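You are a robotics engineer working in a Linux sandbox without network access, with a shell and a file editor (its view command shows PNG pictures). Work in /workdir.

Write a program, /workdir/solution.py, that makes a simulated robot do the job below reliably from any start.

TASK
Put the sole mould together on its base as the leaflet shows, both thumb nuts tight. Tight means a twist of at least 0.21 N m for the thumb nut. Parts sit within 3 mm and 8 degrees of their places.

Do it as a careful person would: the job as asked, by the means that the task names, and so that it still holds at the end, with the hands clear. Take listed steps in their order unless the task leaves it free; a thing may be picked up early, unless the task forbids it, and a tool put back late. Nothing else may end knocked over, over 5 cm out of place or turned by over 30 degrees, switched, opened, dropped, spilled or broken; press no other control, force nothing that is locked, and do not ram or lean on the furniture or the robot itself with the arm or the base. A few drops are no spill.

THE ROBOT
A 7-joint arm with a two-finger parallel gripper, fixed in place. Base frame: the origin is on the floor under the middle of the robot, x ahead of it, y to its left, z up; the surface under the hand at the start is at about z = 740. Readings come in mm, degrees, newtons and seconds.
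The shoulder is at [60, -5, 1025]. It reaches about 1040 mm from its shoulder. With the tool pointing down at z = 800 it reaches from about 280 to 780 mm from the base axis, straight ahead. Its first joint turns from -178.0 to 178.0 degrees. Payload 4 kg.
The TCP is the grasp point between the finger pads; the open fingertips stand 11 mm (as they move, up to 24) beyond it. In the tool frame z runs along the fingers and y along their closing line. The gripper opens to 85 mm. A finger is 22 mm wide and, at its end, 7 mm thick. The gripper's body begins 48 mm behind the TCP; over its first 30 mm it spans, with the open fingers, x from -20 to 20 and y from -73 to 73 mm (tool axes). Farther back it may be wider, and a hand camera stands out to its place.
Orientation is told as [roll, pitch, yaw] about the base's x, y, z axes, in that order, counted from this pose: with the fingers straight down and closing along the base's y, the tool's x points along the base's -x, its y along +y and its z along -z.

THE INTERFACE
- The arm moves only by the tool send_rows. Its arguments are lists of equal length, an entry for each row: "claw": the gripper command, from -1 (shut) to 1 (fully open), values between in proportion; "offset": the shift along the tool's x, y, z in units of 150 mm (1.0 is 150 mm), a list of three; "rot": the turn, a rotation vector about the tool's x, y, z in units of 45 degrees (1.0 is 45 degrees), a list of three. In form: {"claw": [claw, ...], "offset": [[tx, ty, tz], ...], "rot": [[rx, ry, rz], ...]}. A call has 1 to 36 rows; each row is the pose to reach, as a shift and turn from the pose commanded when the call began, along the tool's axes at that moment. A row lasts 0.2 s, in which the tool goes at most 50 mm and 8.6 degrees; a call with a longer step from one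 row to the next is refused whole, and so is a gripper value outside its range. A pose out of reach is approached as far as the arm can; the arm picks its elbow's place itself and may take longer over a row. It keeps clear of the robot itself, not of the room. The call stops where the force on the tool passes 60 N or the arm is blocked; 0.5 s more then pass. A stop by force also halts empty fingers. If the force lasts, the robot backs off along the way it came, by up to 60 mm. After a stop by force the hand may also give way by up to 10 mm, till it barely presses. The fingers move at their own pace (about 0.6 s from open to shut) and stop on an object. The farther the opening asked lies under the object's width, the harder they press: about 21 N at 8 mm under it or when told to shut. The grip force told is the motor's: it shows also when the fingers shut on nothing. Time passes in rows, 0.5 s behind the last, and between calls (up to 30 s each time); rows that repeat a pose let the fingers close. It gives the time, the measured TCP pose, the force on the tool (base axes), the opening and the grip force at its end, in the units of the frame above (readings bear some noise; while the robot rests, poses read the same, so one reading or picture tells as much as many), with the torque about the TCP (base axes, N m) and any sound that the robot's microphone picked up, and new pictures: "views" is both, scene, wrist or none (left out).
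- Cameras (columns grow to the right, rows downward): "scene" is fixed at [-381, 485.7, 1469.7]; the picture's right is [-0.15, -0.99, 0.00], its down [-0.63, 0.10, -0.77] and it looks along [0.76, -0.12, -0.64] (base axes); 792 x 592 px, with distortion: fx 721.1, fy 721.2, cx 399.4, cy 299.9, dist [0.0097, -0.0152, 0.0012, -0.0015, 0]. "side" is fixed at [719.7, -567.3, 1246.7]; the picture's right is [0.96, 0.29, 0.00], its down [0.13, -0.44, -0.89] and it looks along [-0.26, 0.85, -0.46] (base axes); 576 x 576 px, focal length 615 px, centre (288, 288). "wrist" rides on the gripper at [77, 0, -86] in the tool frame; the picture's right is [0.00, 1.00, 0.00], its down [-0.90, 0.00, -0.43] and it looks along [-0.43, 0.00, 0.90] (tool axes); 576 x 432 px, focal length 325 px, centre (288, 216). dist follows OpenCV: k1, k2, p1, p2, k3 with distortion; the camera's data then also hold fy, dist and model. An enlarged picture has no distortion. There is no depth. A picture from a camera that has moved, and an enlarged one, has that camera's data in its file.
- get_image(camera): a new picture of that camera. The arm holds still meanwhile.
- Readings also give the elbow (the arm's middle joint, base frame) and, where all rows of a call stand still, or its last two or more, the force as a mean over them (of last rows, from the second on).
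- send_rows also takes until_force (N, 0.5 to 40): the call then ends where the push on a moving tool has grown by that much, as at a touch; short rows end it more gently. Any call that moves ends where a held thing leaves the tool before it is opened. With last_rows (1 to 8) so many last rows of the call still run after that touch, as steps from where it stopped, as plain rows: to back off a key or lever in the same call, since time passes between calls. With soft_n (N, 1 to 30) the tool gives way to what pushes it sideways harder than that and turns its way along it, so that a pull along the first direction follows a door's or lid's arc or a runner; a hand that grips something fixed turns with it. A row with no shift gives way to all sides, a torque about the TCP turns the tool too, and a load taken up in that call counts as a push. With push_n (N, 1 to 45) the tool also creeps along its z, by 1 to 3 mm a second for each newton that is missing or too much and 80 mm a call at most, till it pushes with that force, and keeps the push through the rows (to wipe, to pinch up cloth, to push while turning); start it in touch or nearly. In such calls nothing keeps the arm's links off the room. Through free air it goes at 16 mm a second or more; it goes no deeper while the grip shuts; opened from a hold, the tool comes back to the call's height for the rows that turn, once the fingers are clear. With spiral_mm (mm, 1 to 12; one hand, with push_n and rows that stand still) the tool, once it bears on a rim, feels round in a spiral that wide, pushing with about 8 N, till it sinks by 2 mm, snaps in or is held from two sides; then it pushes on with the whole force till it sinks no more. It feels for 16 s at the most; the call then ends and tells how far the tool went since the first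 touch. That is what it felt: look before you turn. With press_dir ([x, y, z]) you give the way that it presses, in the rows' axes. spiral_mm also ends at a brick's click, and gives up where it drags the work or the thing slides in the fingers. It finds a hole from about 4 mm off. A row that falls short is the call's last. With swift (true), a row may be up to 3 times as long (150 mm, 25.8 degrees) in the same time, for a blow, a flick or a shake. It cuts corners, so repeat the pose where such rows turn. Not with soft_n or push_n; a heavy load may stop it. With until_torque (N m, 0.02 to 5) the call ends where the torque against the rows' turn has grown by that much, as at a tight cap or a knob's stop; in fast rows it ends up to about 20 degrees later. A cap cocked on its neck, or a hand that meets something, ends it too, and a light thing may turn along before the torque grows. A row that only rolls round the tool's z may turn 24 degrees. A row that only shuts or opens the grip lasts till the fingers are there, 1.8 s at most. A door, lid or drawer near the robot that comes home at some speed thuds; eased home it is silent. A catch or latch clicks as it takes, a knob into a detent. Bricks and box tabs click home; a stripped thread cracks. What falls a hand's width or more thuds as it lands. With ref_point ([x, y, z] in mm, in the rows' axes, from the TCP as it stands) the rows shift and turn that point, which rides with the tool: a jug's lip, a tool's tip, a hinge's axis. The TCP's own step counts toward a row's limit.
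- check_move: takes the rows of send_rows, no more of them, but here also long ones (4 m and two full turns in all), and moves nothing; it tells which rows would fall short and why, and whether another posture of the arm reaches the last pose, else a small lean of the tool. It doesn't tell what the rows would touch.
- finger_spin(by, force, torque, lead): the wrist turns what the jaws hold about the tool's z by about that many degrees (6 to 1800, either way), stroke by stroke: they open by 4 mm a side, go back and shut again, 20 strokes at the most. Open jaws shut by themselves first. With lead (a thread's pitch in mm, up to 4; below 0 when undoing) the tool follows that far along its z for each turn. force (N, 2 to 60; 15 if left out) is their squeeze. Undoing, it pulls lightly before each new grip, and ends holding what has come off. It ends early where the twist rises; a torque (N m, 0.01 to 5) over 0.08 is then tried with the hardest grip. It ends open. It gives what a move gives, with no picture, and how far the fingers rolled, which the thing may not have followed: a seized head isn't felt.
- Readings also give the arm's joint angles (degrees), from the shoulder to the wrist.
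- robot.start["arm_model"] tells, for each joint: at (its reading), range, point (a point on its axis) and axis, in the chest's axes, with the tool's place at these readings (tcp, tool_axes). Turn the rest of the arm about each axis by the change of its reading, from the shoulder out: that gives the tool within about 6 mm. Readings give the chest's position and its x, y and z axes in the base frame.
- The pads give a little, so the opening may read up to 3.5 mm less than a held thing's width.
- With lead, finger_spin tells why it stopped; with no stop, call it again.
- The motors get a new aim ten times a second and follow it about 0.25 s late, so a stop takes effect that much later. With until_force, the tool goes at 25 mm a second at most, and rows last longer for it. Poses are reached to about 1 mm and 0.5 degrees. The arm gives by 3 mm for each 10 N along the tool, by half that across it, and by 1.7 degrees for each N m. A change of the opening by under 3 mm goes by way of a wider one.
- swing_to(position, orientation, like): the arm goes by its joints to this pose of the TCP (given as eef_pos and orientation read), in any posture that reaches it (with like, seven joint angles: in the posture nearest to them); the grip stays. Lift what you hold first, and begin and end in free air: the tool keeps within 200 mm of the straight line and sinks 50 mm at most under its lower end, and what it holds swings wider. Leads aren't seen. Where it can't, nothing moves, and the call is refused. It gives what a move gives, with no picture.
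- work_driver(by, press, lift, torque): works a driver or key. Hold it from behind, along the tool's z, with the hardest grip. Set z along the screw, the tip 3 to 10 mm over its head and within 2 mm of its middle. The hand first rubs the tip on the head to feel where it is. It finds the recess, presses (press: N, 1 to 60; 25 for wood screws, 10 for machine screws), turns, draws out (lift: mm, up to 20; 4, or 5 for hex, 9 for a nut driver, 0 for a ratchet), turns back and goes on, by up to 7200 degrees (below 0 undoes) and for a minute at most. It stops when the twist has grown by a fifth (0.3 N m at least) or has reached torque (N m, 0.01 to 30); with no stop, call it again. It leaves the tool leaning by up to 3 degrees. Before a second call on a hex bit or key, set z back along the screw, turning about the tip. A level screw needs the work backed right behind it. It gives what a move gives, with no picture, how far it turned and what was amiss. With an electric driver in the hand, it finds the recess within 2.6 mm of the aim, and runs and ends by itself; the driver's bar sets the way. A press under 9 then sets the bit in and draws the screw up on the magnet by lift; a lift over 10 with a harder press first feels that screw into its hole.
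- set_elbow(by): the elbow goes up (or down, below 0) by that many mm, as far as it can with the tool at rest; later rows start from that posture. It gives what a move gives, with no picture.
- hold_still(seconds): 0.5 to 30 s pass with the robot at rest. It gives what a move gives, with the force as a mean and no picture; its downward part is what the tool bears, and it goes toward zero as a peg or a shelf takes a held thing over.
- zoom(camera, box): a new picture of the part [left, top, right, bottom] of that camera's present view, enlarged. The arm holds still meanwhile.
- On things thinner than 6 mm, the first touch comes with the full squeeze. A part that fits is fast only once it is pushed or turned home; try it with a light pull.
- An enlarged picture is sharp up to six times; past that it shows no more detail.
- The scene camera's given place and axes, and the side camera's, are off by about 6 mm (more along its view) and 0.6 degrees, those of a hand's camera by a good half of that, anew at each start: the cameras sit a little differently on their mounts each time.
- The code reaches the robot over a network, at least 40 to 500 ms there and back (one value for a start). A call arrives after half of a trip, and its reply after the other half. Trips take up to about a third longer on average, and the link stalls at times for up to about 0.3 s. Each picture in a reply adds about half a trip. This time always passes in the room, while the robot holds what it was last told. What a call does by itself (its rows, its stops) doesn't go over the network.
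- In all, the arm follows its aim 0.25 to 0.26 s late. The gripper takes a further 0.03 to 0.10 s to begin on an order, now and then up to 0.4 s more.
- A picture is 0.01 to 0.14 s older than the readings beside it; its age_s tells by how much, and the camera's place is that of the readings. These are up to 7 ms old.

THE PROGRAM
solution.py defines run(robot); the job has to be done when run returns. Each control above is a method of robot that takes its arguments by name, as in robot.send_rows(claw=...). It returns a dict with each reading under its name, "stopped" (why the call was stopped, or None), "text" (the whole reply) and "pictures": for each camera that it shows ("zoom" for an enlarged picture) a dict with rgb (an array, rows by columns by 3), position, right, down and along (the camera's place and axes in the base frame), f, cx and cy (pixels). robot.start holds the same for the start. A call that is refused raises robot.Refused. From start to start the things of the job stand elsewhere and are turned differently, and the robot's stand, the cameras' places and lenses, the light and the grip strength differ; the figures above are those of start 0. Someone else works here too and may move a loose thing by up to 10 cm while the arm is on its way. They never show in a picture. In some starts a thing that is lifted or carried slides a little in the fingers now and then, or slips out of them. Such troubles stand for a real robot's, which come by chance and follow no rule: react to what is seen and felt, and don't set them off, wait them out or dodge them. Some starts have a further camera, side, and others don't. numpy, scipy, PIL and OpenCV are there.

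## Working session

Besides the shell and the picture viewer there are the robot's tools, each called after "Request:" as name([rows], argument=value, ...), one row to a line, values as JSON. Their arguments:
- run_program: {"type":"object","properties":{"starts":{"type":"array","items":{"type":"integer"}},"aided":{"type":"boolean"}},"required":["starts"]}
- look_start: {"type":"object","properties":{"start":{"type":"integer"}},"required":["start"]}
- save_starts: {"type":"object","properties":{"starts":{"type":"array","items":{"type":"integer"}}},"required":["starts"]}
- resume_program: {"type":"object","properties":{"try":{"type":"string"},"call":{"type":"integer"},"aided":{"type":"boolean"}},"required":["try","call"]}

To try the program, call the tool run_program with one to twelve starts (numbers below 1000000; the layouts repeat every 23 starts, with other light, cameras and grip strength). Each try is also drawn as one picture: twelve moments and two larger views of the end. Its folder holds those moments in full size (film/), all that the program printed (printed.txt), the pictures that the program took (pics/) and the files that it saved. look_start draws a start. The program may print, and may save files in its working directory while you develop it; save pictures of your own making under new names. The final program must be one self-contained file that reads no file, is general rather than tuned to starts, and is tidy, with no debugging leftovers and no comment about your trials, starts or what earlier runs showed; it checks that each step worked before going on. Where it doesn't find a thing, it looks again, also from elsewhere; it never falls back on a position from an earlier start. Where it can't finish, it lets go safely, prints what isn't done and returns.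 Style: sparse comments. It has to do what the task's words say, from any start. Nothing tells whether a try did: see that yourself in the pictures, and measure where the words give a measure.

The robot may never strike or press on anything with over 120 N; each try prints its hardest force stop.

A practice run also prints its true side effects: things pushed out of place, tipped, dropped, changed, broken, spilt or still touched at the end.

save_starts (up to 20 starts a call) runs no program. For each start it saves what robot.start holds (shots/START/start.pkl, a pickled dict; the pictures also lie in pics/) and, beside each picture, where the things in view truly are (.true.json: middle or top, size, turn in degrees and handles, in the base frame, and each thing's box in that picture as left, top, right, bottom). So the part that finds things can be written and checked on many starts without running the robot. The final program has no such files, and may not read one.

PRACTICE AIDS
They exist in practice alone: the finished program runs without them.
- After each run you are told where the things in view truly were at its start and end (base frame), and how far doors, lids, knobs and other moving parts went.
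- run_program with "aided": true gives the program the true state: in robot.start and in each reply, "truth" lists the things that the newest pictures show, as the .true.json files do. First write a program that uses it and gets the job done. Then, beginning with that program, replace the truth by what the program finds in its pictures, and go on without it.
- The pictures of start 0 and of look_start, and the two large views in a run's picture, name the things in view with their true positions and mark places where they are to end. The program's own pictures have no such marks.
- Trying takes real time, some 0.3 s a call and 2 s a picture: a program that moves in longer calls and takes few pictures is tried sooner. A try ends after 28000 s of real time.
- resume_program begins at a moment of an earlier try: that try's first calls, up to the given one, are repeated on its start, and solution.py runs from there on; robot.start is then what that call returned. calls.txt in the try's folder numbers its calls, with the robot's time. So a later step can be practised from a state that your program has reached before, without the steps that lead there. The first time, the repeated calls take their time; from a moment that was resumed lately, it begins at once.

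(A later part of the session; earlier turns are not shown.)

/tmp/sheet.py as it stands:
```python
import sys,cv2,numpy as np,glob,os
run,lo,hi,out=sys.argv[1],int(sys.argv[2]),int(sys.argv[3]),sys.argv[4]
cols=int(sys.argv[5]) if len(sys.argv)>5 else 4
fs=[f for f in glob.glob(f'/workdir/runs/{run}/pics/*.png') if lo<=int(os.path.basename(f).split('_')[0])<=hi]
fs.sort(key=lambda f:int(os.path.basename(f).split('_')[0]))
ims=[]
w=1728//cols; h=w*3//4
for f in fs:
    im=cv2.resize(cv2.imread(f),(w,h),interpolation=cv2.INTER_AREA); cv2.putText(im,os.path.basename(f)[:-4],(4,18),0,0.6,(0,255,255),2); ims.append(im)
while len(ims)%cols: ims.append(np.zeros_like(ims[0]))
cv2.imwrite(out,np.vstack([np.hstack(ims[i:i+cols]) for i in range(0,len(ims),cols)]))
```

View /workdir/tmp/s.png

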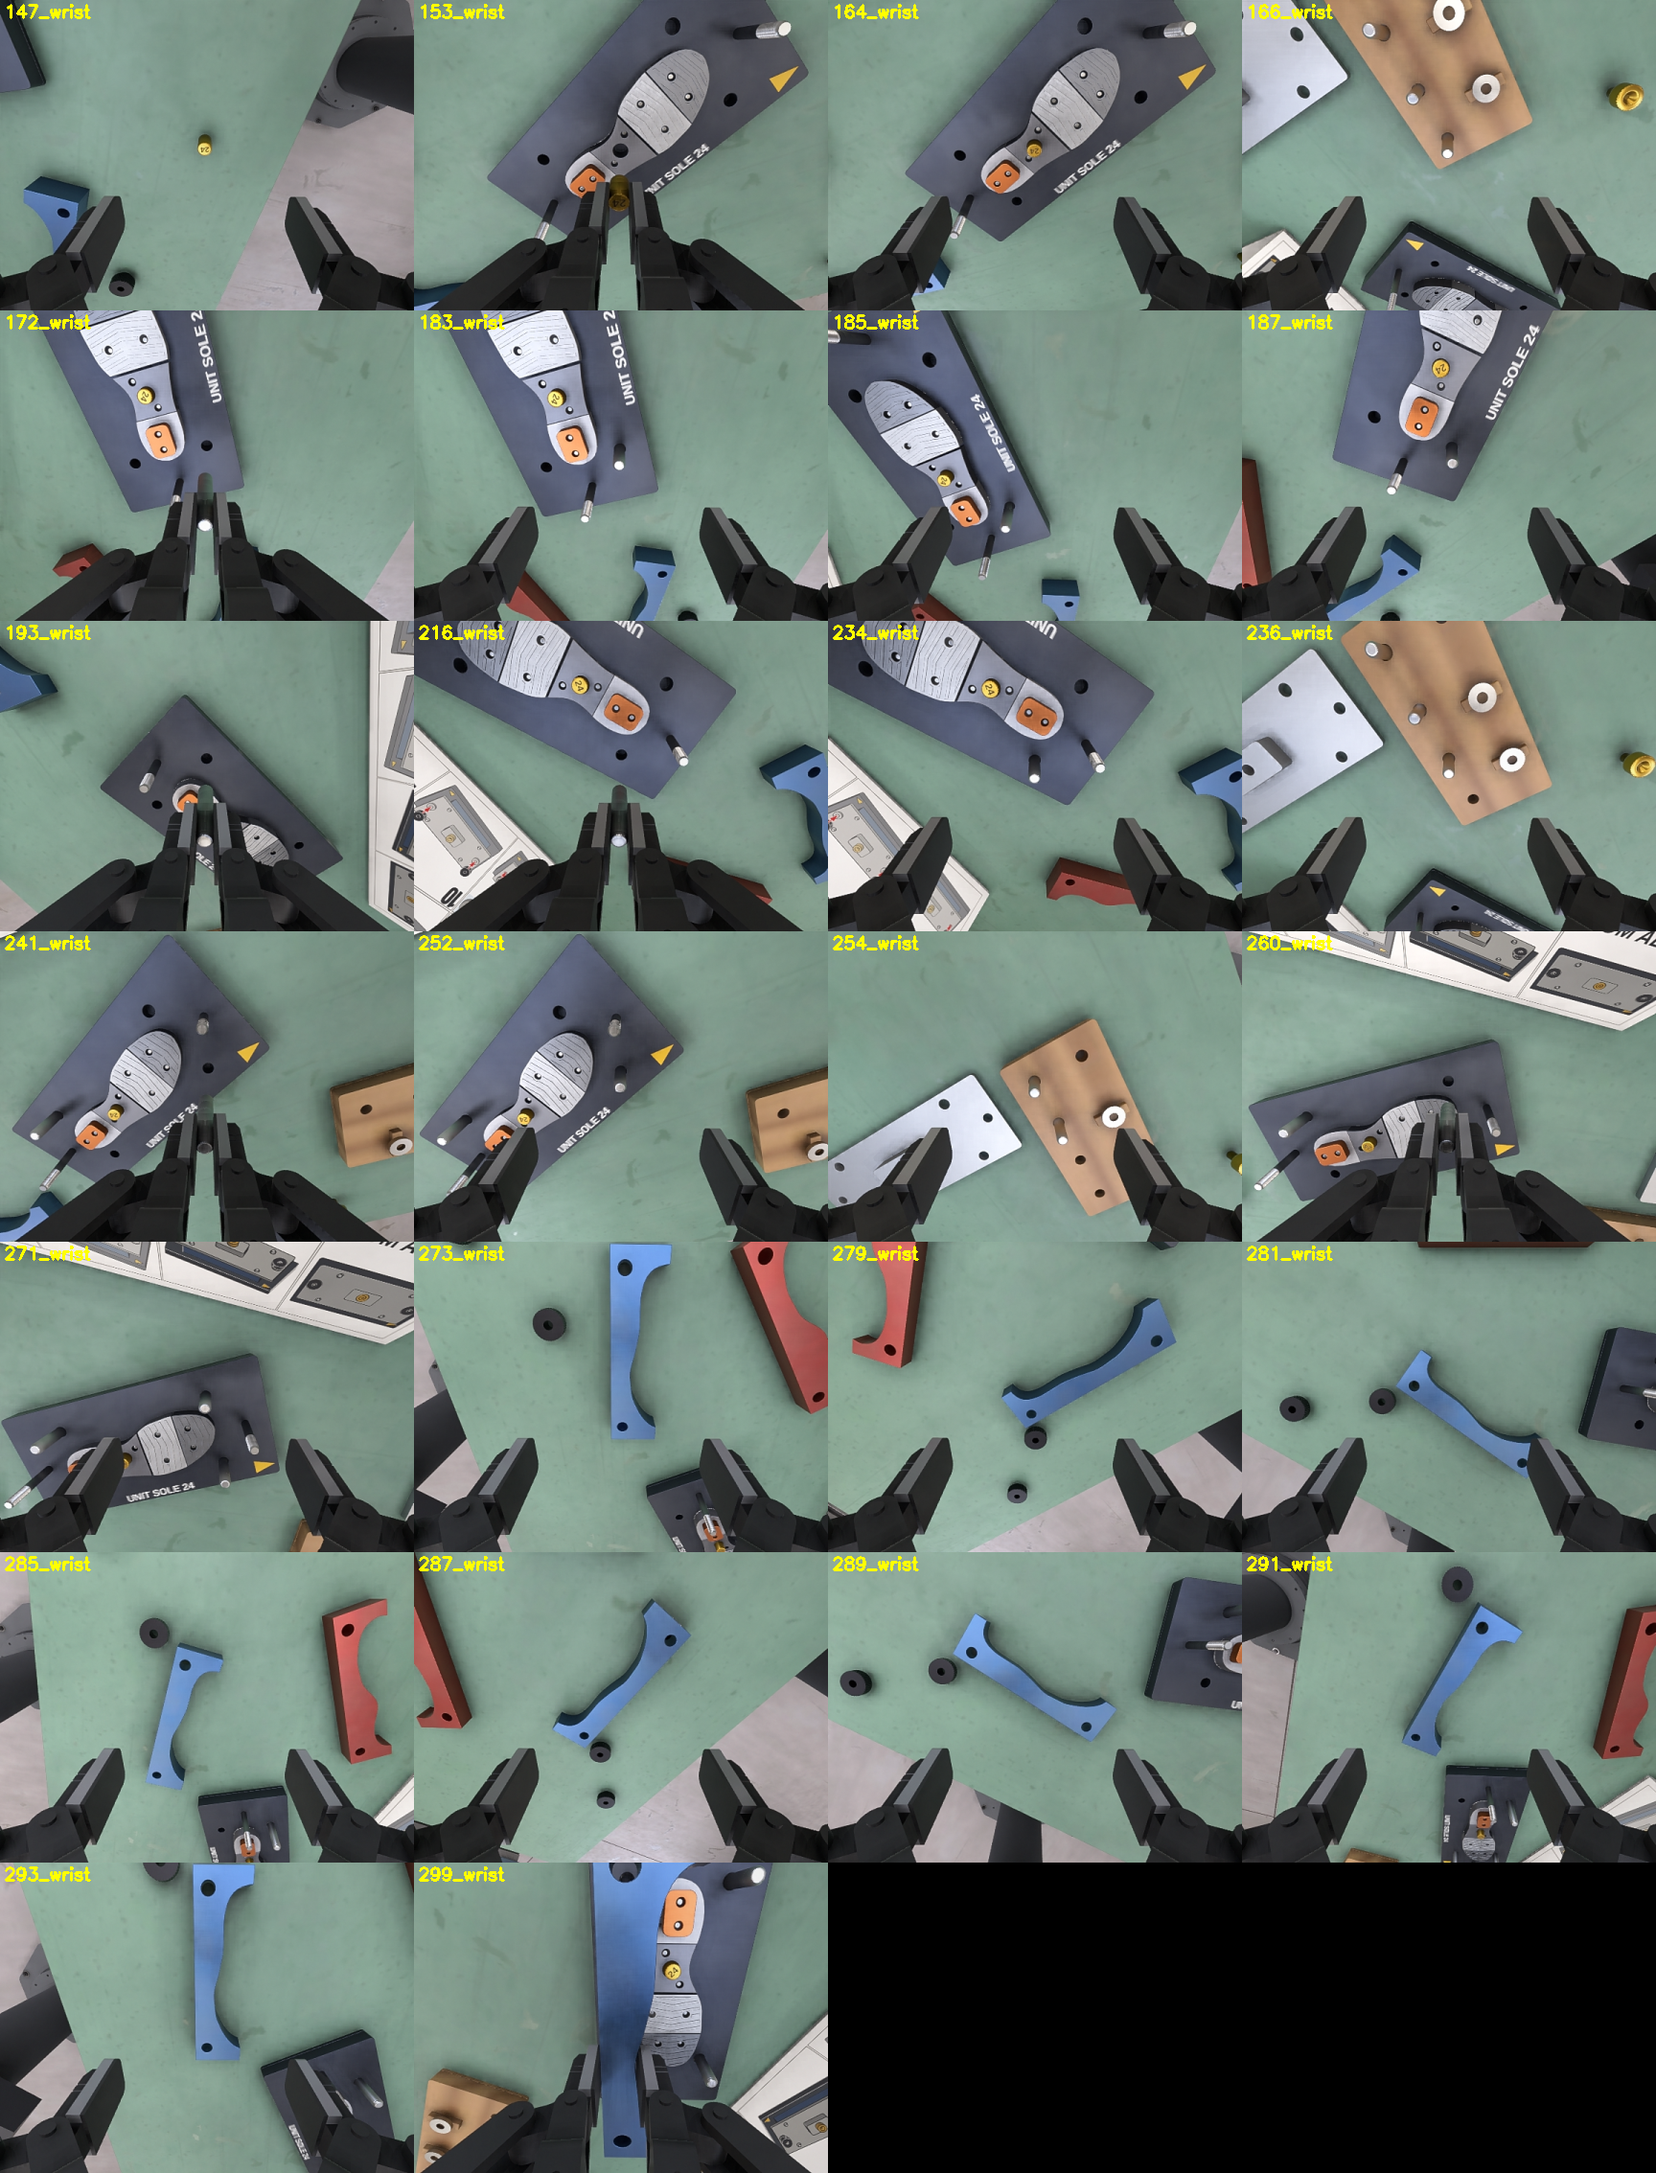

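```bash
cd /workdir/dev; cat b_arm.py; cat ../tmp/lib.py; cat dbg.py | head -80
```

```text
# ---------------------------------------------------------------- arm

SHOULDER = np.array([60.0, 0.0, 1025.0])
UPPER_ARM, FOREARM, HAND = 420.8, 314.4, 309.5


def azimuth(p):
    return np.degrees(np.arctan2(p[1] - SHOULDER[1], p[0] - SHOULDER[0]))


def radius(p):
    return norm(np.asarray(p)[..., :2] - SHOULDER[:2])


def polar(r, angle, z):
    return np.array([SHOULDER[0] + r * np.cos(np.radians(angle)), SHOULDER[1] + r * np.sin(np.radians(angle)), z])


def tool_pose(p, roll, tilt=0.0):
    """Roll 0 has the camera on the far side; a positive tilt swings the fingers toward the camera's side."""
    return flat(*p, azimuth(p) + 180 + roll) @ DOWN @ turn(y=tilt)


def roll_of(T):
    return wrap(heading(T @ DOWN) - azimuth(T[:3, 3]) - 180)


def tip_reach(width):
    return np.sqrt(57.0 ** 2 - (width / 2 - 5.7) ** 2) - 32.7


def posture(T):
    """The wrist's distance from the shoulder and the joint angles with the elbow on top."""
    w = T[:3, 3] - HAND * T[:3, 2] - SHOULDER
    span = norm(w)
    elbow = np.arccos(np.clip((span ** 2 - UPPER_ARM ** 2 - FOREARM ** 2) / (2 * UPPER_ARM * FOREARM), -1, 1))
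    base = np.arctan2(w[1], w[0])
    lift = np.arctan2(np.hypot(w[0], w[1]), w[2]) - np.arctan2(FOREARM * np.sin(elbow), UPPER_ARM + FOREARM * np.cos(elbow))
    M = (turn(z=np.degrees(base)) @ turn(y=np.degrees(lift + elbow)))[:3, :3].T @ T[:3, :3] * [-1, -1, 1]
    wrist = -np.arctan2(M[1, 2], M[0, 2]), np.arccos(np.clip(M[2, 2], -1, 1)), -np.arctan2(M[2, 1], -M[2, 0])
    return span, np.degrees([base, lift, 0, elbow, *wrist])


def strain(T):
    """0 for an easy pose, 1 at the edge of the arm's range, more beyond it."""
    span, joints = posture(T)
    wrist = T[:3, 3] - HAND * T[:3, 2]
    body = min((40 - wrist[0]) / 40, (345 - abs(wrist[1])) / 40)
    return max(0, body, (span - 690) / 34, (300 - span) / 35, (joints[5] - 100) / 13, (abs(joints[6]) - 110) / 50,
               (abs(roll_of(T)) - 110) / 50, (abs(joints[4]) - 45) / 40, (18 - joints[5]) / 14)


def within_reach(T):
    """The pose, drawn in till the arm can take it."""
    wrist = T[:3, 3] - HAND * T[:3, 2] - SHOULDER
    return shift(*wrist[:2] * min(0, np.sqrt(728 ** 2 - wrist[2] ** 2) / norm(wrist[:2]) - 1)) @ T


def ease(poses):
    """The poses after the first, with a short last step, which ends more precisely."""
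    back = unscrew(inv(poses[-1]) @ poses[-2])
    return [*poses[1:-1], poses[-1] @ screw(back * 0.5 / max(norm(back[:3]), 2)), poses[-1]]


class Arm:
    def __init__(self, robot):
        self.robot = robot
        self.opening, self.load = 85.0, 0.0
        self.bias = np.zeros(3)
        self.read(robot.start)
        self.aim = self.pose.copy()
        self.doubt = np.array([0.1, 0.005])
        last = robot.start['joint angles'][6]
        self.roll = last + wrap(roll_of(self.pose) - last)

    def read(self, reply):
        self.reply = reply
        self.pose = np.eye(4)
        self.pose[:3, :3] = Rotation.from_euler('xyz', reply['orientation'], degrees=True).as_matrix()
        self.pose = shift(*reply['eef_pos'] + self.bias) @ self.pose @ DOWN
        self.width = reply['gripper_width']
        return reply

    def follow(self, poses, opening=None, **options):
        """Runs through the poses; tells whether the tool was stopped on the way."""
        if opening is not None:
            self.opening = float(np.clip(opening, 0, 85))
        while poses:
            steps = [unscrew(inv(self.aim) @ T) for T in poses[:36]]
            count = next((i for i, s in enumerate(steps) if i and norm(s[3:]) > 165), len(steps))
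            steps = np.array(steps[:count])
            self.read(self.robot.send_rows(claw=[self.opening / 42.5 - 1] * count, offset=(steps[:, :3] / 150).tolist(),
                                           rot=(steps[:, 3:] / 45).tolist(), views='none', **options))
            for T in poses[:count]:
                self.roll += wrap(roll_of(T) - self.roll)
            goal, poses = poses[count - 1], poses[count:]
            way = goal[:3, 3] - self.aim[:3, 3]
            self.aim = goal
            if self.width < self.load - 5:
                self.load = 0.0
                self.resync()
                raise Trouble('the part slipped out of the fingers')
            if 'as far along as the tool got' in (self.reply['stopped'] or '') and norm(way) > 0:
                self.aim = shift(*way * (way @ (self.pose[:3, 3] - goal[:3, 3])) / (way @ way)) @ goal
                self.doubt[0] += 0.1
                return True
            error = unscrew(inv(goal) @ self.pose)
            if self.reply['stopped'] or 'out of reach' in self.reply['text'] or norm(error[:3]) > 12 or norm(error[3:]) > 6:
                self.resync()
                return True
            if norm(way) > 0 and not options:
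                self.doubt += [0.01 + (norm(way) / 600) ** 2, 0.0003]
                self.blend(0.25 + (min(norm(way), 100) / 150) ** 2)
        return False

    def blend(self, variance):
        """Readings scatter round the commanded pose, which is not told: keep a running estimate of it."""
        error, scatter = unscrew(inv(self.aim) @ self.pose), np.array([variance, 0.05])
        self.doubt = np.maximum(self.doubt, norm(error.reshape(2, 3)) ** 2 / 3 - 2.5 * scatter)
        gain = self.doubt / (self.doubt + scatter)
        self.aim = self.aim @ screw(np.repeat(gain, 3) * error)
        self.doubt *= 1 - gain

    def agree_with(self, tool):
        """Takes over the tool's place as the hand's camera tells it."""
        change = tool[:3, 3] - self.pose[:3, 3]
        self.bias += change
        self.pose, self.aim = shift(*change) @ self.pose, shift(*change) @ self.aim

    def resync(self):
        self.aim, self.doubt = self.pose.copy(), np.array([1.0, 0.1])
        self.roll += wrap(roll_of(self.pose) - self.roll)

    def line(self, goal, step=30.0, opening=None, **options):
        v = unscrew(inv(self.aim) @ goal)
        n = int(max(norm(v[:3]) / step, norm(v[3:]) / 7.5)) + 1
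        return self.follow(ease([self.aim] + [self.aim @ screw(v * k / n) for k in range(1, n + 1)]), opening, **options)

    def grip(self, opening):
        self.load = 0.0
        self.follow([self.aim] * 2, opening)

    def route(self, goals, step):
        """Poses along straight legs that keep off the shoulder, the tool rolling the way that its last joint allows."""
        def numbers(T, roll):
            return np.r_[T[:3, 3], roll, unscrew(turn(z=-heading(T @ DOWN)) @ T @ DOWN)[3:]]

        def pose(v, nearest):
            p = polar(max(radius(v[:3]), nearest), azimuth(v), v[2])
            return within_reach(flat(*p, azimuth(p) + v[3] + 180) @ turn(*v[4:]) @ DOWN)

        poses, a = [], numbers(self.aim, self.roll + wrap(roll_of(self.aim) - self.roll))
        for goal in goals:
            b = numbers(goal, roll_of(goal))
            for n in range(1, 200):
                leg = [pose(v, min(radius(a), radius(b), 420)) for v in np.linspace(a, b, n + 1)]
                moves = (unscrew(inv(A) @ B) for A, B in zip(leg, leg[1:]))
                if abs(b[3] - a[3]) < 30 * n and all(norm(m[:3]) < step and norm(m[3:]) < 7.5 for m in moves):
                    break
            poses, a = poses + leg[1:], b
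        return ease([self.aim] + poses)

    def lift_elbow(self):
        joints = posture(self.pose)[1]
        sag = SHOULDER[2] + UPPER_ARM * np.cos(np.radians(joints[1])) - self.reply['elbow'][2]
        if sag > 25:
            self.read(self.robot.set_elbow(by=float(min(sag, 200))))

    def contorted(self):
        joints = self.reply['joint angles']
        return abs(joints[2]) > 70 or abs(joints[4]) > 100 or joints[5] < -25

    def swing(self, T):
        """Goes to the pose by the joints, with the elbow on top and the wrist bent down; tells whether there was a way."""
        angles = Rotation.from_matrix((T @ DOWN)[:3, :3]).as_euler('xyz', degrees=True)
        try:
            self.read(self.robot.swing_to(position=T[:3, 3].tolist(), orientation=angles.tolist(), like=posture(T)[1].tolist()))
        except self.robot.Refused:
            return False
        self.roll = roll_of(self.pose)
        self.resync()
        return True


import pickle,sys,time,glob
src=''.join(open('/workdir/dev/'+f).read() for f in ('a_base.py','b_arm.py','c_shapes.py','d_vision.py','e_plan.py','e2_fallen.py','f_job.py'))
exec(compile(src,'lib','exec'))
from mont import mont
np.set_printoptions(precision=2,suppress=True,linewidth=200)
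def paint(view,rgb,bodies=(),s=1,hand=True,hidden=None):
    im=cv2.resize(rgb[...,::-1],None,fx=s,fy=s,interpolation=cv2.INTER_CUBIC)
    if hand:
        for c in cv2.findContours(view.hand,cv2.RETR_LIST,cv2.CHAIN_APPROX_NONE)[0]: cv2.polylines(im,[(c*s).astype(np.int32)],True,(255,255,0))
    for shape,T in bodies:
        e,_=view.edges(shape,T,view.hand if hidden is None else hidden)
        for u,k in zip(view.project(apply(T,e[:,:3]))*s-.5,e[:,6]):
            cv2.circle(im,(int(u[0]*16),int(u[1]*16)),10,[(0,0,255),(255,0,255),(0,255,255)][int(k)],-1,cv2.LINE_AA,4)
    return im
M0=screw([2.22,0.09,4.52,0.05,0,0.12])
def load(run,n):
    d=pickle.load(open(sorted(glob.glob(f'/workdir/runs/{run}*'))[0]+f'/v{n:03d}.pkl','rb')); v=View(d['pic'],d['width'],d['mount'],d['light']); v.rgb=d['pic']['rgb']; return v
def crop(f,size=380,zoom=1.3,marks=True):
    v,s=f.view,f.shape
    c=v.project(apply(f.pose,[0,0,s.height/2])); h=int(max(20,max(s.reach,s.height*.4)*v.f/norm(v.eye-f.pose[:3,3])*zoom)); k=size/2/h
    A=np.array([[k,0,size/2-k*(c[0]-.5)-.5],[0,k,size/2-k*(c[1]-.5)-.5]])
    im=cv2.warpAffine(v.rgb[...,::-1],A,(size,size),flags=cv2.INTER_CUBIC)
    P=lambda u:tuple((((u-c)*k+size/2-.5)*16).astype(int).tolist())
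    if hasattr(f,'matches') and f.matches: m_=f.matches[0]; f.points,f.marks,f.found=m_.points,m_.marks,m_.found
    if hasattr(f,'points'):
        for u,m,ok in zip(v.project(apply(f.pose,f.points)),f.marks,f.found):
            if ok and marks: cv2.line(im,P(u),P(m),(0,255,0),1,cv2.LINE_AA,4)
            cv2.circle(im,P(u),16,(0,0,255) if ok else (255,0,0),-1,cv2.LINE_AA,4)
    cv2.putText(im,f'{f.quality:.2f}',(5,size-8),0,.6,(255,255,255),2)
    return im
SH={s.name:s for s in list(globals().values()) if isinstance(s,Shape)}
SH['base']=BASE
def fits(run):
    return pickle.load(open(sorted(glob.glob(f'/workdir/runs/{run}*'))[0]+'/fits.pkl','rb'))
def show(v,shape,T,size=380,zoom=1.3,text='',hidden=None,floor=0):
    f=Fit.__new__(Fit); f.view,f.shape,f.pose,f.quality=v,shape,T,0
    e,_=v.edges(shape,T,v.hidden() if hidden is None else hidden,floor); f.points=e[:,:3]; f.found=np.ones(len(e),bool); f.marks=np.zeros((len(e),2))
    im=crop(f,size,zoom,False); im[-28:,:60]=0; cv2.putText(im,text,(5,size-8),0,.5,(255,255,255),1); return im
def state(run,name=None):
    f=sorted(glob.glob(f'/workdir/runs/{run}/state{name or "c*"}.pkl'))[0]; d=pickle.load(open(f,'rb'))
    job=Job.__new__(Job); T=d['things']; job.things=[Thing(SH[n],p) for n,p,h in T]
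    for t,(n,p,h) in zip(job.things,T): t.host=None if h is None else job.things[h]
    job.base=job.things[0]; job.table=d["table"]; job.fumbles=[]; job.ground=d['ground']; job.mount=d['mount']
    solid=cv2.morphologyEx(job.ground,cv2.MORPH_CLOSE,np.ones((9,9))); job.off_table=cv2.distanceTransform(1-solid,cv2.DIST_L2,3)*GROUND_CELL
    return job
import pickle, time, sys
np.set_printoptions(precision=1, suppress=True, linewidth=220)
LOG = []
Arm.force = property(lambda self: np.array(self.reply['contact_force']))
_vi = View.__init__
def _init(self, picture, width, mount, light=None):
    _vi(self, picture, width, mount, light); self.n = len(LOG)
    LOG.append(self.n)
    pickle.dump(dict(pic=picture, width=width, mount=mount, light=light), open(f'v{self.n:03d}.pkl', 'wb'))
View.__init__ = _init
CALLS = [0]
class Counting:
    def __init__(self, robot): self._r = robot; self.start = robot.start; self.Refused = robot.Refused
    def __getattr__(self, name):
        f = getattr(self._r, name)
        def g(**k):
            if CALLS[0] > 2000 or time.time() - T0 > 6000: raise SystemError('cap')
            r = f(**k); CALLS[0] += 1
            st = r.get('stopped'); open('joints.txt', 'a').write(f"{CALLS[0]} {name} {r.get('eef_pos')} {r.get('joint angles')} {r.get('gripper_width')} {r.get('contact_force')}\n")
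            extra = [l for l in r['text'].splitlines() if l != st and any(w in l.lower() for w in ('sound', 'short', 'reach', 'heard'))]
            if st and 'as much as was asked' not in st or extra: log('    !', CALLS[0], name, st, extra, r.get('eef_pos'))
            return r
        return g
def log(*a):
    with open('log.txt', 'a') as f: _print(*a, file=f)
_print = print
def print(*a):
    _print(CALLS[0], *a); log('>>>', CALLS[0], *a)
FITS = []; STEP = [-1]; T0 = time.time()
def note(self, what, *a):
    arm = self.arm; tag = f'{CALLS[0]:3d} {what:7s}'
    if a and isinstance(a[0], Fit):
        f = a[0]; ref = a[1].pose if isinstance(a[1], Thing) else f.view.tool @ a[1]
        FITS.append(dict(what=what, n=f.view.n, shape=f.shape.name, guess=ref, pose=f.pose, q=f.quality, load=arm.load)); pickle.dump(FITS, open('fits.pkl', 'wb'))
        extra = ('F', arm.force, np.array(arm.reply['wrist_torque']) * 100, 'w', arm.width) if what == 'held' else ()
        log(tag, f'v{f.view.n} {f.shape.name} q{f.quality:.2f} u{f.support:.2f} s{f.seen:.2f}', unscrew(inv(ref) @ f.pose), *extra)
    elif what == 'plan':
        p = a[0]; log(tag, f'cost {p.cost:.2f} w{p.width} tilt {slant(p.grip @ DOWN):.0f} lean {np.degrees(np.arcsin(p.grip[2, 1])):.0f} open {p.opening}', '' if a[1] else 'RELAY')
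    elif what == 'regrip':
        t, p = a; log(tag, t.shape.name, f'cost {p.cost:.1f} left {p.left} w {p.width} open {p.opening} pick tilt {slant(p.pick(t.pose) @ DOWN):.0f} roll {roll_of(p.pick(t.pose)):.0f} put tilt {slant(p.rest @ p.grip @ DOWN):.0f}')
        pickle.dump(dict(pose=t.pose, shape=t.shape.name), open(f'regrip{CALLS[0]}.pkl', 'wb'))
    elif what == 'found':
        log(tag, f'v{len(LOG) - 1}', a[0], *[f'{m:.2f} {p} {s}' for m, p, s in a[1]]); save_state(self, f'f{CALLS[0]}')
    elif what == 'inspect':
        log(tag, f'v{len(LOG) - 1}', a[0], ' '.join(f'{m:.2f}' for m in a[1]), *a[2:])
    elif what == 'seen':
        log(tag, f'v{a[0].n}', a[1].shape.name, unscrew(inv(a[2]) @ a[1].pose)[[0, 1, 5]], a[1].pose[:3, 3])
    elif what == 'step':
        STEP[0] += 1; save_state(self, STEP[0]); log('==', STEP[0], a[0].name, round(time.time() - T0))
    elif what == 'stock':
        log(tag, f'v{len(LOG)}', 'missing', [s.name for s in SEARCH_ORDER if self.missing(s)]); save_state(self, f'c{CALLS[0]}')
    elif a and isinstance(a[0], np.ndarray) and a[0].shape == (4, 4):
        log(tag, 'err', arm.pose[:3, 3] - a[0][:3, 3], unscrew(inv(a[0]) @ arm.pose)[3:], 'F', arm.force, 'w', arm.width, arm.reply['grip_force'], 't', arm.reply['t'], *a[1:])
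    else: log(tag, *a)
Job.note = note
SHAPES = {s.name: s for s in list(globals().values()) if isinstance(s, Shape)}
SHAPES['base'] = BASE
def save_state(job, step):
    d = {k: v for k, v in job.__dict__.items() if k not in ('robot', 'arm', 'things', 'base', 'off_table', 'views', 'held', 'tight', 'regrip')}
    d['arm'] = {k: v for k, v in job.arm.__dict__.items() if k not in ('robot', 'reply')}
    d['reply'] = {k: v for k, v in job.arm.reply.items() if k != 'pictures'}
    d['things'] = [(t.shape.name, t.place, job.things.index(t.host) if t.host else None) for t in job.things]
    d['calls'] = CALLS[0]; d['step'] = step
    pickle.dump(d, open(f'state{step}.pkl', 'wb'))
def load_state(robot):
    import base64, zlib
    d = pickle.loads(zlib.decompress(base64.b64decode(STATE)))
    job = Job.__new__(Job); job.robot = robot; job.arm = Arm.__new__(Arm); job.arm.__dict__.update(d.pop('arm')); job.arm.robot = robot; job.arm.reply = d.pop('reply')
    T = d.pop('things'); job.things = [Thing(SHAPES[n], p) for n, p, h in T]; job.held = None
    for t, (n, p, h) in zip(job.things, T): t.host = None if h is None else job.things[h]
    job.base = job.things[0]; CALLS[0] = d.pop('calls'); step = d.pop('step'); job.__dict__.update(d)
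    job.take_stock([])
    return job, step
STATE = None
```

```bash
cd /workdir/dev; cat d_vision.py; python3 /tmp/sheet.py 042_start139 1 41 /workdir/tmp/s.png
```

```text
# ---------------------------------------------------------------- vision

CAMERA = shift(76.7, 0, -86.5) @ turn(y=-25.5) @ turn(z=90)
# log(red / green), log(blue / green), tolerance, least and most brightness against the table
COLOURS = {'table': (-0.19, -0.13, 0.11, 0.2, 3), 'grey': (0.01, 0.04, 0.16, 0.55, 9), 'navy': (-0.06, 0.17, 0.16, 0, 0.9),
           'black': (0, 0.1, 0.2, 0, 0.7), 'blue': (-0.33, 0.33, 0.22, 0, 9), 'red': (0.7, -0.06, 0.3, 0, 9),
           'orange': (0.55, -0.55, 0.27, 0, 9), 'brass': (0.15, -0.8, 0.42, 0, 9), 'wood': (0.27, -0.3, 0.18, 0, 9)}
LEVEL = np.array([30, 30, 0.001, 0.001, 0.001, 20])
FREE = np.array([10, 10, 10, 20, 20, 20])
NUDGES = [screw(step) for step in 0.01 * np.eye(6)]


def block(*spans):
    """Corners of a block from (half x, least y, most y, z) cross-sections."""
    return np.array([(x, y, z) for half, a, b, z in spans for x in (-half, half) for y in (a, b)], float)


def finger_blocks(width):
    y, tip = width / 2, tip_reach(width)
    blocks = [block((11, y, y + 7.5, tip), (11, y, y + 13, tip - 38)),
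              block((14, y + 3, y + 19, tip - 34), (20, 8 + y / 3, 52 + y / 2, -62))]
    return blocks + [b * [1, -1, 1] for b in blocks]


def sample(image, uv, border=0):
    count = uv.size // 2
    places = np.resize(np.clip(uv - 0.5, -9, 9999).astype(np.float32), (count // 256 + 1, 256, 2))
    values = cv2.remap(image, places, None, cv2.INTER_LINEAR, borderValue=border)
    return values.reshape(-1, *image.shape[2:])[:count].reshape(uv.shape[:-1] + image.shape[2:])


class View:
    """A picture of the hand's camera. The mount is the camera's true place against its told one."""
    tolerance = 0.65

    def __init__(self, picture, width, mount, light=None):
        self.told = np.eye(4)
        self.told[:3] = np.c_[picture['right'], picture['down'], picture['along'], picture['position']]
        self.f, self.centre, self.width = picture['f'], np.array([picture['cx'], picture['cy']]), width
        rgb = picture['rgb'].astype(np.float32) + 4
        self.size = np.array(rgb.shape[1::-1])
        self.glow = cv2.GaussianBlur((rgb / 128) ** 2.2, (0, 0), 0.8)
        soft = np.log(cv2.GaussianBlur(rgb, (0, 0), 1.2))
        self.chroma = np.dstack([soft[..., 0] - soft[..., 1], soft[..., 2] - soft[..., 1], soft[..., 1]])
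        green = (self.chroma[..., :2].max(2) < -0.03) & (self.chroma[..., :2].sum(2) < -0.2)
        self.light = np.array([-0.19, -0.13, 4.9]) if light is None else light.copy()
        if green.mean() > 0.15:
            self.light = np.median(self.chroma[green], axis=0)
        self.masks = {}
        self.remount(mount)

    def remount(self, mount):
        self.pose = self.told @ mount
        self.eye = self.pose[:3, 3]
        self.tool = self.told @ inv(CAMERA)
        self.hand = np.zeros(self.size[::-1], np.uint8)
        for corners in finger_blocks(self.width):
            cv2.fillConvexPoly(self.hand, cv2.convexHull(self.project(apply(self.tool, corners)).astype(np.int32)), 1)

    def moved(self, tool):
        """The view's geometry as it would be with the tool at another pose."""
        other = copy(self)
        other.told = tool @ CAMERA
        other.remount(inv(self.told) @ self.pose)
        return other

    def project(self, points):
        local = (points - self.eye) @ self.pose[:3, :3]
        return self.centre + self.f * local[..., :2] / np.maximum(local[..., 2:], 10)

    def ground(self, uv, z):
        rays = np.c_[(uv - self.centre) / self.f, np.ones(len(uv))] @ self.pose[:3, :3].T
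        return self.eye + rays * (z - self.eye[2]) / np.minimum(rays[:, 2:], -0.2)

    def colour(self, name):
        if name not in self.masks:
            a, b, tolerance, least, most = COLOURS[name]
            c = self.chroma - (self.light - [*COLOURS['table'][:2], 0]).astype(np.float32)
            near, bright = np.hypot(c[..., 0] - a, np.maximum(c[..., 1], -0.9) - b) < tolerance, np.exp(c[..., 2])
            self.masks[name] = near & (bright > least) & (bright < most)
        return (self.masks[name] & (self.hand == 0)).astype(np.float32)

    def cover(self, mask, prism, T):
        for z in prism.levels:
            cv2.fillPoly(mask, [self.project(apply(T, lifted(prism.outline, z))).astype(np.int32)], 1)

    def skyline(self, things):
        """For each pixel, the height at which the fingers or one of these things block the view."""
        heights = np.zeros(self.size[::-1], np.float32)
        layers = [apply(t.pose, lifted(p.outline, z)) for t in things for p in t.shape.prisms for z in p.levels]
        for layer in sorted(layers, key=lambda layer: layer[:, 2].mean()):
            cv2.fillPoly(heights, [self.project(layer).astype(np.int32)], layer[:, 2].mean())
        return np.maximum(heights, self.hand * np.float32(9999))

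    def hidden(self, bodies=(), above=0):
        """The pixels taken up by the fingers and by the pieces of these things that rise above a height."""
        mask = self.hand.copy()
        for body in bodies:
            for prism in body.shape.prisms:
                if apply(body.pose, prism.corners)[:, 2].max() > above:
                    self.cover(mask, prism, body.pose)
        return cv2.dilate(mask, np.ones((5, 5), np.uint8))

    def edges(self, shape, T, hidden, floor=0):
        """The shape's edges that are in sight above the floor, and the share of its rims and holes they make up."""
        mask, eye, rows, total = hidden.copy(), apply(inv(T), self.eye), [], 0
        kinds = 2 if slant(T) < 45 else 3
        for prism in sorted(shape.prisms, key=lambda p: abs(np.clip(eye[2], p.low, p.high) - eye[2])):
            edges = prism.edges(eye)
            points = apply(T, edges[:, :3])
            uv = self.project(points)
            inside = (uv > 3).all(1) & (uv < self.size - 3).all(1)
            rows.append(edges[inside & (sample(mask, uv, 1) == 0) & (points[:, 2] > floor)])
            total += (edges[:, 6] < kinds).sum()
            self.cover(mask, prism, T)
        rows = np.vstack(rows)
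        return rows, (rows[:, 6] < kinds).sum() / max(total, 1)

    def nearest_edges(self, points, directions, span):
        """For each point, the picture's edge across its direction: place, normal and whether there is one."""
        uv = self.project(points)
        along = self.project(points + 0.01 * directions) - uv
        along /= norm(along)[:, None] + 1e-12
        normals = along[:, ::-1] * [-1, 1]
        steps = np.arange(-span - 1, span + 1.01, 0.5)
        line = uv[:, None] + normals[:, None] * steps[:, None]
        strips = [sample(self.glow, np.clip(line + k * along[:, None], 0.5, self.size - 0.5)) for k in (-1, 0, 1)]
        profile = sum(strips) / 3
        slope = norm(profile[:, 2:] - profile[:, :-2]) / 1.73
        askew = norm(strips[2] - strips[0])[:, 2:-2] / 3.46
        before, here, after = slope[:, :-2], slope[:, 1:-1], slope[:, 2:]
        contrast = 41 * here / profile[:, 2:-2].mean(2) ** 0.77
        peak = (here >= before) & (here > after) & (contrast > 2) & (askew < 0.6 * here)
        merit = peak * np.sqrt(np.minimum(contrast, 25)) * np.exp(-0.5 * (steps[2:-2] / span) ** 2)
        i = np.arange(len(uv)), merit.argmax(1)
        offset = steps[2:-2][i[1]] + 0.25 * (before - after)[i] / np.minimum((before + after - 2 * here)[i], -1e-9)
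        found = peak[i]
        return uv + normals * np.where(found, offset, 0)[:, None], normals, found


class Match:
    """A shape's edges in a view, each with the picture's nearest edge within some pixels."""

    def __init__(self, view, hidden, shape, T, floor, span, stage):
        self.view, self.scale = view, view.f / norm(T[:3, 3] - view.eye)
        self.pixels = np.geomspace(max(span * self.scale, 2.5), max(1.35 + view.tolerance, 0.6 * self.scale), 4)[stage]
        edges, self.seen = view.edges(shape, T, hidden, floor)
        self.points, self.kinds = edges[:, :3], edges[:, 6]
        if len(edges):
            self.marks, self.normals, self.found = view.nearest_edges(
                apply(T, self.points), edges[:, 3:6] @ T[:3, :3].T, self.pixels)

    def miss(self, T):
        return ((self.view.project(apply(T, self.points)) - self.marks) * self.normals).sum(1)

    def good(self, T):
        return self.found & (abs(self.miss(T)) < self.view.tolerance + 0.25 * self.scale)


class Fit:
    """A shape's pose drawn onto the edges in a view and in more (view, hidden) pairs.

    Slack is how far it may stray, in its own axes.
    """

    def __init__(self, view, shape, guess, slack=LEVEL, hidden=None, span=3.0, floor=0, more=()):
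        sights = [(view, view.hidden() if hidden is None else hidden), *more]
        stiffness = np.diag(1 / np.square(np.array(slack, float) * [1, 1, 1, 1, 1, 1 if shape.turns else 1e-4]))
        self.shape, self.view, self.pose, self.quality, self.support = shape, view, guess, 0.0, 0.0
        for stage in range(4):
            matches = [Match(*sight, shape, self.pose, floor, span, stage) for sight in sights]
            self.seen, self.matches = np.mean([m.seen for m in matches]), [m for m in matches if len(m.points) >= 10]
            if not self.matches:
                return
            found, pixels = self.join(lambda m: m.found), self.join(lambda m: m.pixels + 0 * m.kinds)
            for _ in range(4):
                miss = self.miss(self.pose)
                slopes = np.array([self.miss(self.pose @ nudge) - miss for nudge in NUDGES]) / 0.01
                weighted = slopes * found / (1 + (4 * miss / pixels) ** 2)
                strayed = unscrew(inv(guess) @ self.pose)
                self.pose = self.pose @ screw(-np.linalg.solve(weighted @ slopes.T + stiffness,
                                                               weighted @ miss + stiffness @ strayed))
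        good, kinds = self.join(lambda m: m.good(self.pose)), self.join(lambda m: m.kinds)
        shares = [good[kinds == kind].mean() for kind in (0, 1) if (kinds == kind).sum() > 8]
        self.support = good.mean()
        self.quality = float(np.mean(shares) + min(shares)) / 2 if shares else 0.0

    def join(self, values):
        return np.concatenate([values(match) for match in self.matches])

    def miss(self, T):
        return self.join(lambda m: m.miss(T))

    def tint(self, colour, xy, z):
        uv = self.view.project(apply(self.pose, lifted(xy, z)))
        seen = sample(self.view.hand, uv, 1) == 0
        return sample(self.view.colour(colour), uv)[seen].mean() if seen.any() else 0.5

    def looks_right(self):
        shape = self.shape
        spot = not shape.spot or self.tint(shape.spot[2], disc(1.5, *shape.spot[:2]), shape.face.high) > 0.6
        return spot and self.tint(shape.colour, shape.skin, shape.face.high) > 0.5


def plan_view(view, low, high, cell, z):
    """A grid on the height z, and where its points are in the picture."""
    grid = np.dstack(np.meshgrid(*(np.arange(a, b + cell, cell) for a, b in zip(low, high)), [z]))
    return grid[..., :2], view.project(grid)


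def likely_places(view, shape, z, cell, near, within):
    """Groups of places that have the shape's colour and, in a wide search, the table or the rack round them."""
    top = z + shape.face.high
    corners = view.ground(view.size * pairs(0, 0, 1, 0, 0, 1, 1, 1), top)[:, :2]
    low, high = np.maximum(corners.min(0), view.eye[:2] - 450), np.minimum(corners.max(0), view.eye[:2] + 450)
    xy, uv = plan_view(view, low, high, 2 * cell, top)
    window = (2 * int(min(shape.reach * 0.3, 15) / cell) + 1,) * 2
    broad = len(shape.skin) > 150
    likely = cv2.blur(sample(view.colour(shape.colour) + view.hand * np.float32(0.55 * broad), uv), window) > (0.6 if broad else 0.3)
    if near is not None:
        likely &= norm(xy - near[:2]) < within
    if within > 30 and likely.any():
        ring = view.project(lifted(disc(shape.reach + 12)[::3], 0) + lifted(xy[likely], top)[:, None])
        clear = view.colour('table') + view.colour('wood') + view.colour('navy') * (shape is PIN) + view.hand * np.float32(0.4)
        likely[likely] = sample(clear, ring, 0.4).mean(1) > 0.45
    count, groups = cv2.connectedComponents(cv2.dilate(likely.astype(np.uint8), np.ones((3, 3))))
    return [xy[groups == k] for k in range(1, count)]


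def edge_maps(tone, seen, width):
    """For twelve directions of the normal, how well an edge runs by each pixel."""
    gx, gy = (cv2.Sobel(tone, cv2.CV_32F, k, 1 - k) / 8 for k in (1, 0))
    xx, xy, yy = (gx * gx).sum(2), (gx * gy).sum(2), (gy * gy).sum(2)
    angle, strength, square = np.arctan2(2 * xy, xx - yy) / 2, np.sqrt(xx + yy), np.ones((3, 3))
    strength = (strength > 0.75 * cv2.dilate(strength, square)) * np.clip((strength - 2) / 6, 0, 1) * cv2.erode(seen, square)
    maps = [cv2.dilate(strength * cv2.pow(np.cos(angle - k * np.pi / 12), 12), np.ones((width, width))) for k in range(12)]
    return np.array([np.maximum(cv2.GaussianBlur(m, (width, width), 0), 0.4 * (1 - seen)) for m in maps])


def level_matches(view, shape, z, cell, places):
    """The level poses at these places that agree best with the picture's edges and colours."""
    top, margin = z + shape.face.high, cell * (int(shape.reach / cell) + 4)
    low = places.min(0) - margin
    xy, uv = plan_view(view, low, places.max(0) + margin, cell, top)
    stride = np.array([1, xy.shape[1]])
    at = np.round((places - low) / cell).astype(int) @ stride
    seen = 1 - sample(view.hidden().astype(np.float32), uv, 1)
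    skin = np.maximum(sample(view.colour(shape.colour), uv), 0.5 * (1 - seen)).ravel()
    blur = max(0.3, 0.4 * cell * view.f / (view.eye[2] - top))
    tone = 170 * sample(cv2.GaussianBlur(view.glow, (0, 0), blur), uv) ** 0.25
    answers = edge_maps(tone, seen, 3).reshape(12, -1)

    def cells(xy, yaw):
        return np.round(xy @ turn(z=yaw)[:2, :2].T / cell).astype(int) @ stride

    def response(lines, yaw, spots):
        xy, normals = (np.vstack(part) for part in zip(*lines))
        xy, normals = xy[::1 + len(xy) // 40], normals[::1 + len(xy) // 40]
        bins = np.round(np.arctan2(normals[:, 1], normals[:, 0]) * 12 / np.pi + yaw / 15).astype(int) % 12
        return answers[bins, spots[:, None] + cells(xy, yaw)].mean(1)

    scored = []
    for yaw in np.arange(0, 360 / shape.turns, min(12, 130 * cell / shape.reach)) if shape.turns else [0.0]:
        tint = skin[at[:, None] + cells(shape.skin[::1 + len(shape.skin) // 20], yaw)].mean(1)
        keep = np.flatnonzero(tint > 0.6)
        if not len(keep):
            continue
        score = response([shape.face.rim], yaw, at[keep])
        if shape.face.inner:
            score = 0.6 * score + 0.4 * response(shape.face.inner, yaw, at[keep])
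        score *= 0.6 + 0.4 * tint[keep]
        scored += [(score[i], *places[keep[i]], yaw) for i in np.argsort(-score)[:20] if score[i] > 0.4]
    best = []
    for score, x, y, yaw in sorted(scored, reverse=True):
        if len(best) < 4 and all(np.hypot(x - a, y - b) > 5 * cell or abs(wrap((yaw - c) * shape.turns)) > 30
                                 for _, a, b, c in best):
            best.append((score, x, y, yaw))
    return [flat(x, y, z, yaw) for score, x, y, yaw in best if score > 0.75 * best[0][0]]


def find(view, shape, z, slack=LEVEL, near=None, within=np.inf, hidden=None, floor=0):
    """The fits of the shape standing on the height z, the surest first."""
    cell, hidden = 2.0 if shape.reach > 50 else 1.0, view.hidden() if hidden is None else hidden
    guesses = [T for places in likely_places(view, shape, z, cell, near, within)
               for T in level_matches(view, shape, z, cell, places)]
    if slack[2] > 1:
        guesses = [max((Fit(view, shape, raised(T, dz), slack, hidden, 6) for dz in (-8, 0, 8)), key=lambda f: f.quality).pose for T in guesses]
    fits = [Fit(view, shape, T, slack, hidden, floor=floor) for T in guesses]
    return sorted((f for f in fits if f.quality > 0.55 and f.seen > 0.5 and f.looks_right()), key=lambda f: -f.quality)


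def calibrate(fits):
    """The camera's mount and the base's pose that agree best with free fits of the base, and how much these disagree."""
    last, plate = fits[-1].pose, shift(z=PLATE)
    scatter, leeway = [0.4, 0.4, 0.6, 0.2, 0.2, 0.1], [4, 4, 5, 0.35, 0.35, 0.35]

    def base(v):
        return flat(*last[:3, 3] + v[6:9], heading(last) + v[9])

    def misses(v):
        seen = [fit.view.told @ screw(v) @ inv(fit.view.pose) @ fit.pose for fit in fits]
        return np.concatenate([*[unscrew(inv(base(v) @ plate) @ T @ plate) / scatter for T in seen], v[:6] / leeway])

    v = least_squares(misses, least_squares(misses, np.zeros(10), loss='soft_l1').x, loss='cauchy', f_scale=2).x
    return screw(v), base(v), np.median(abs(misses(v)))
```

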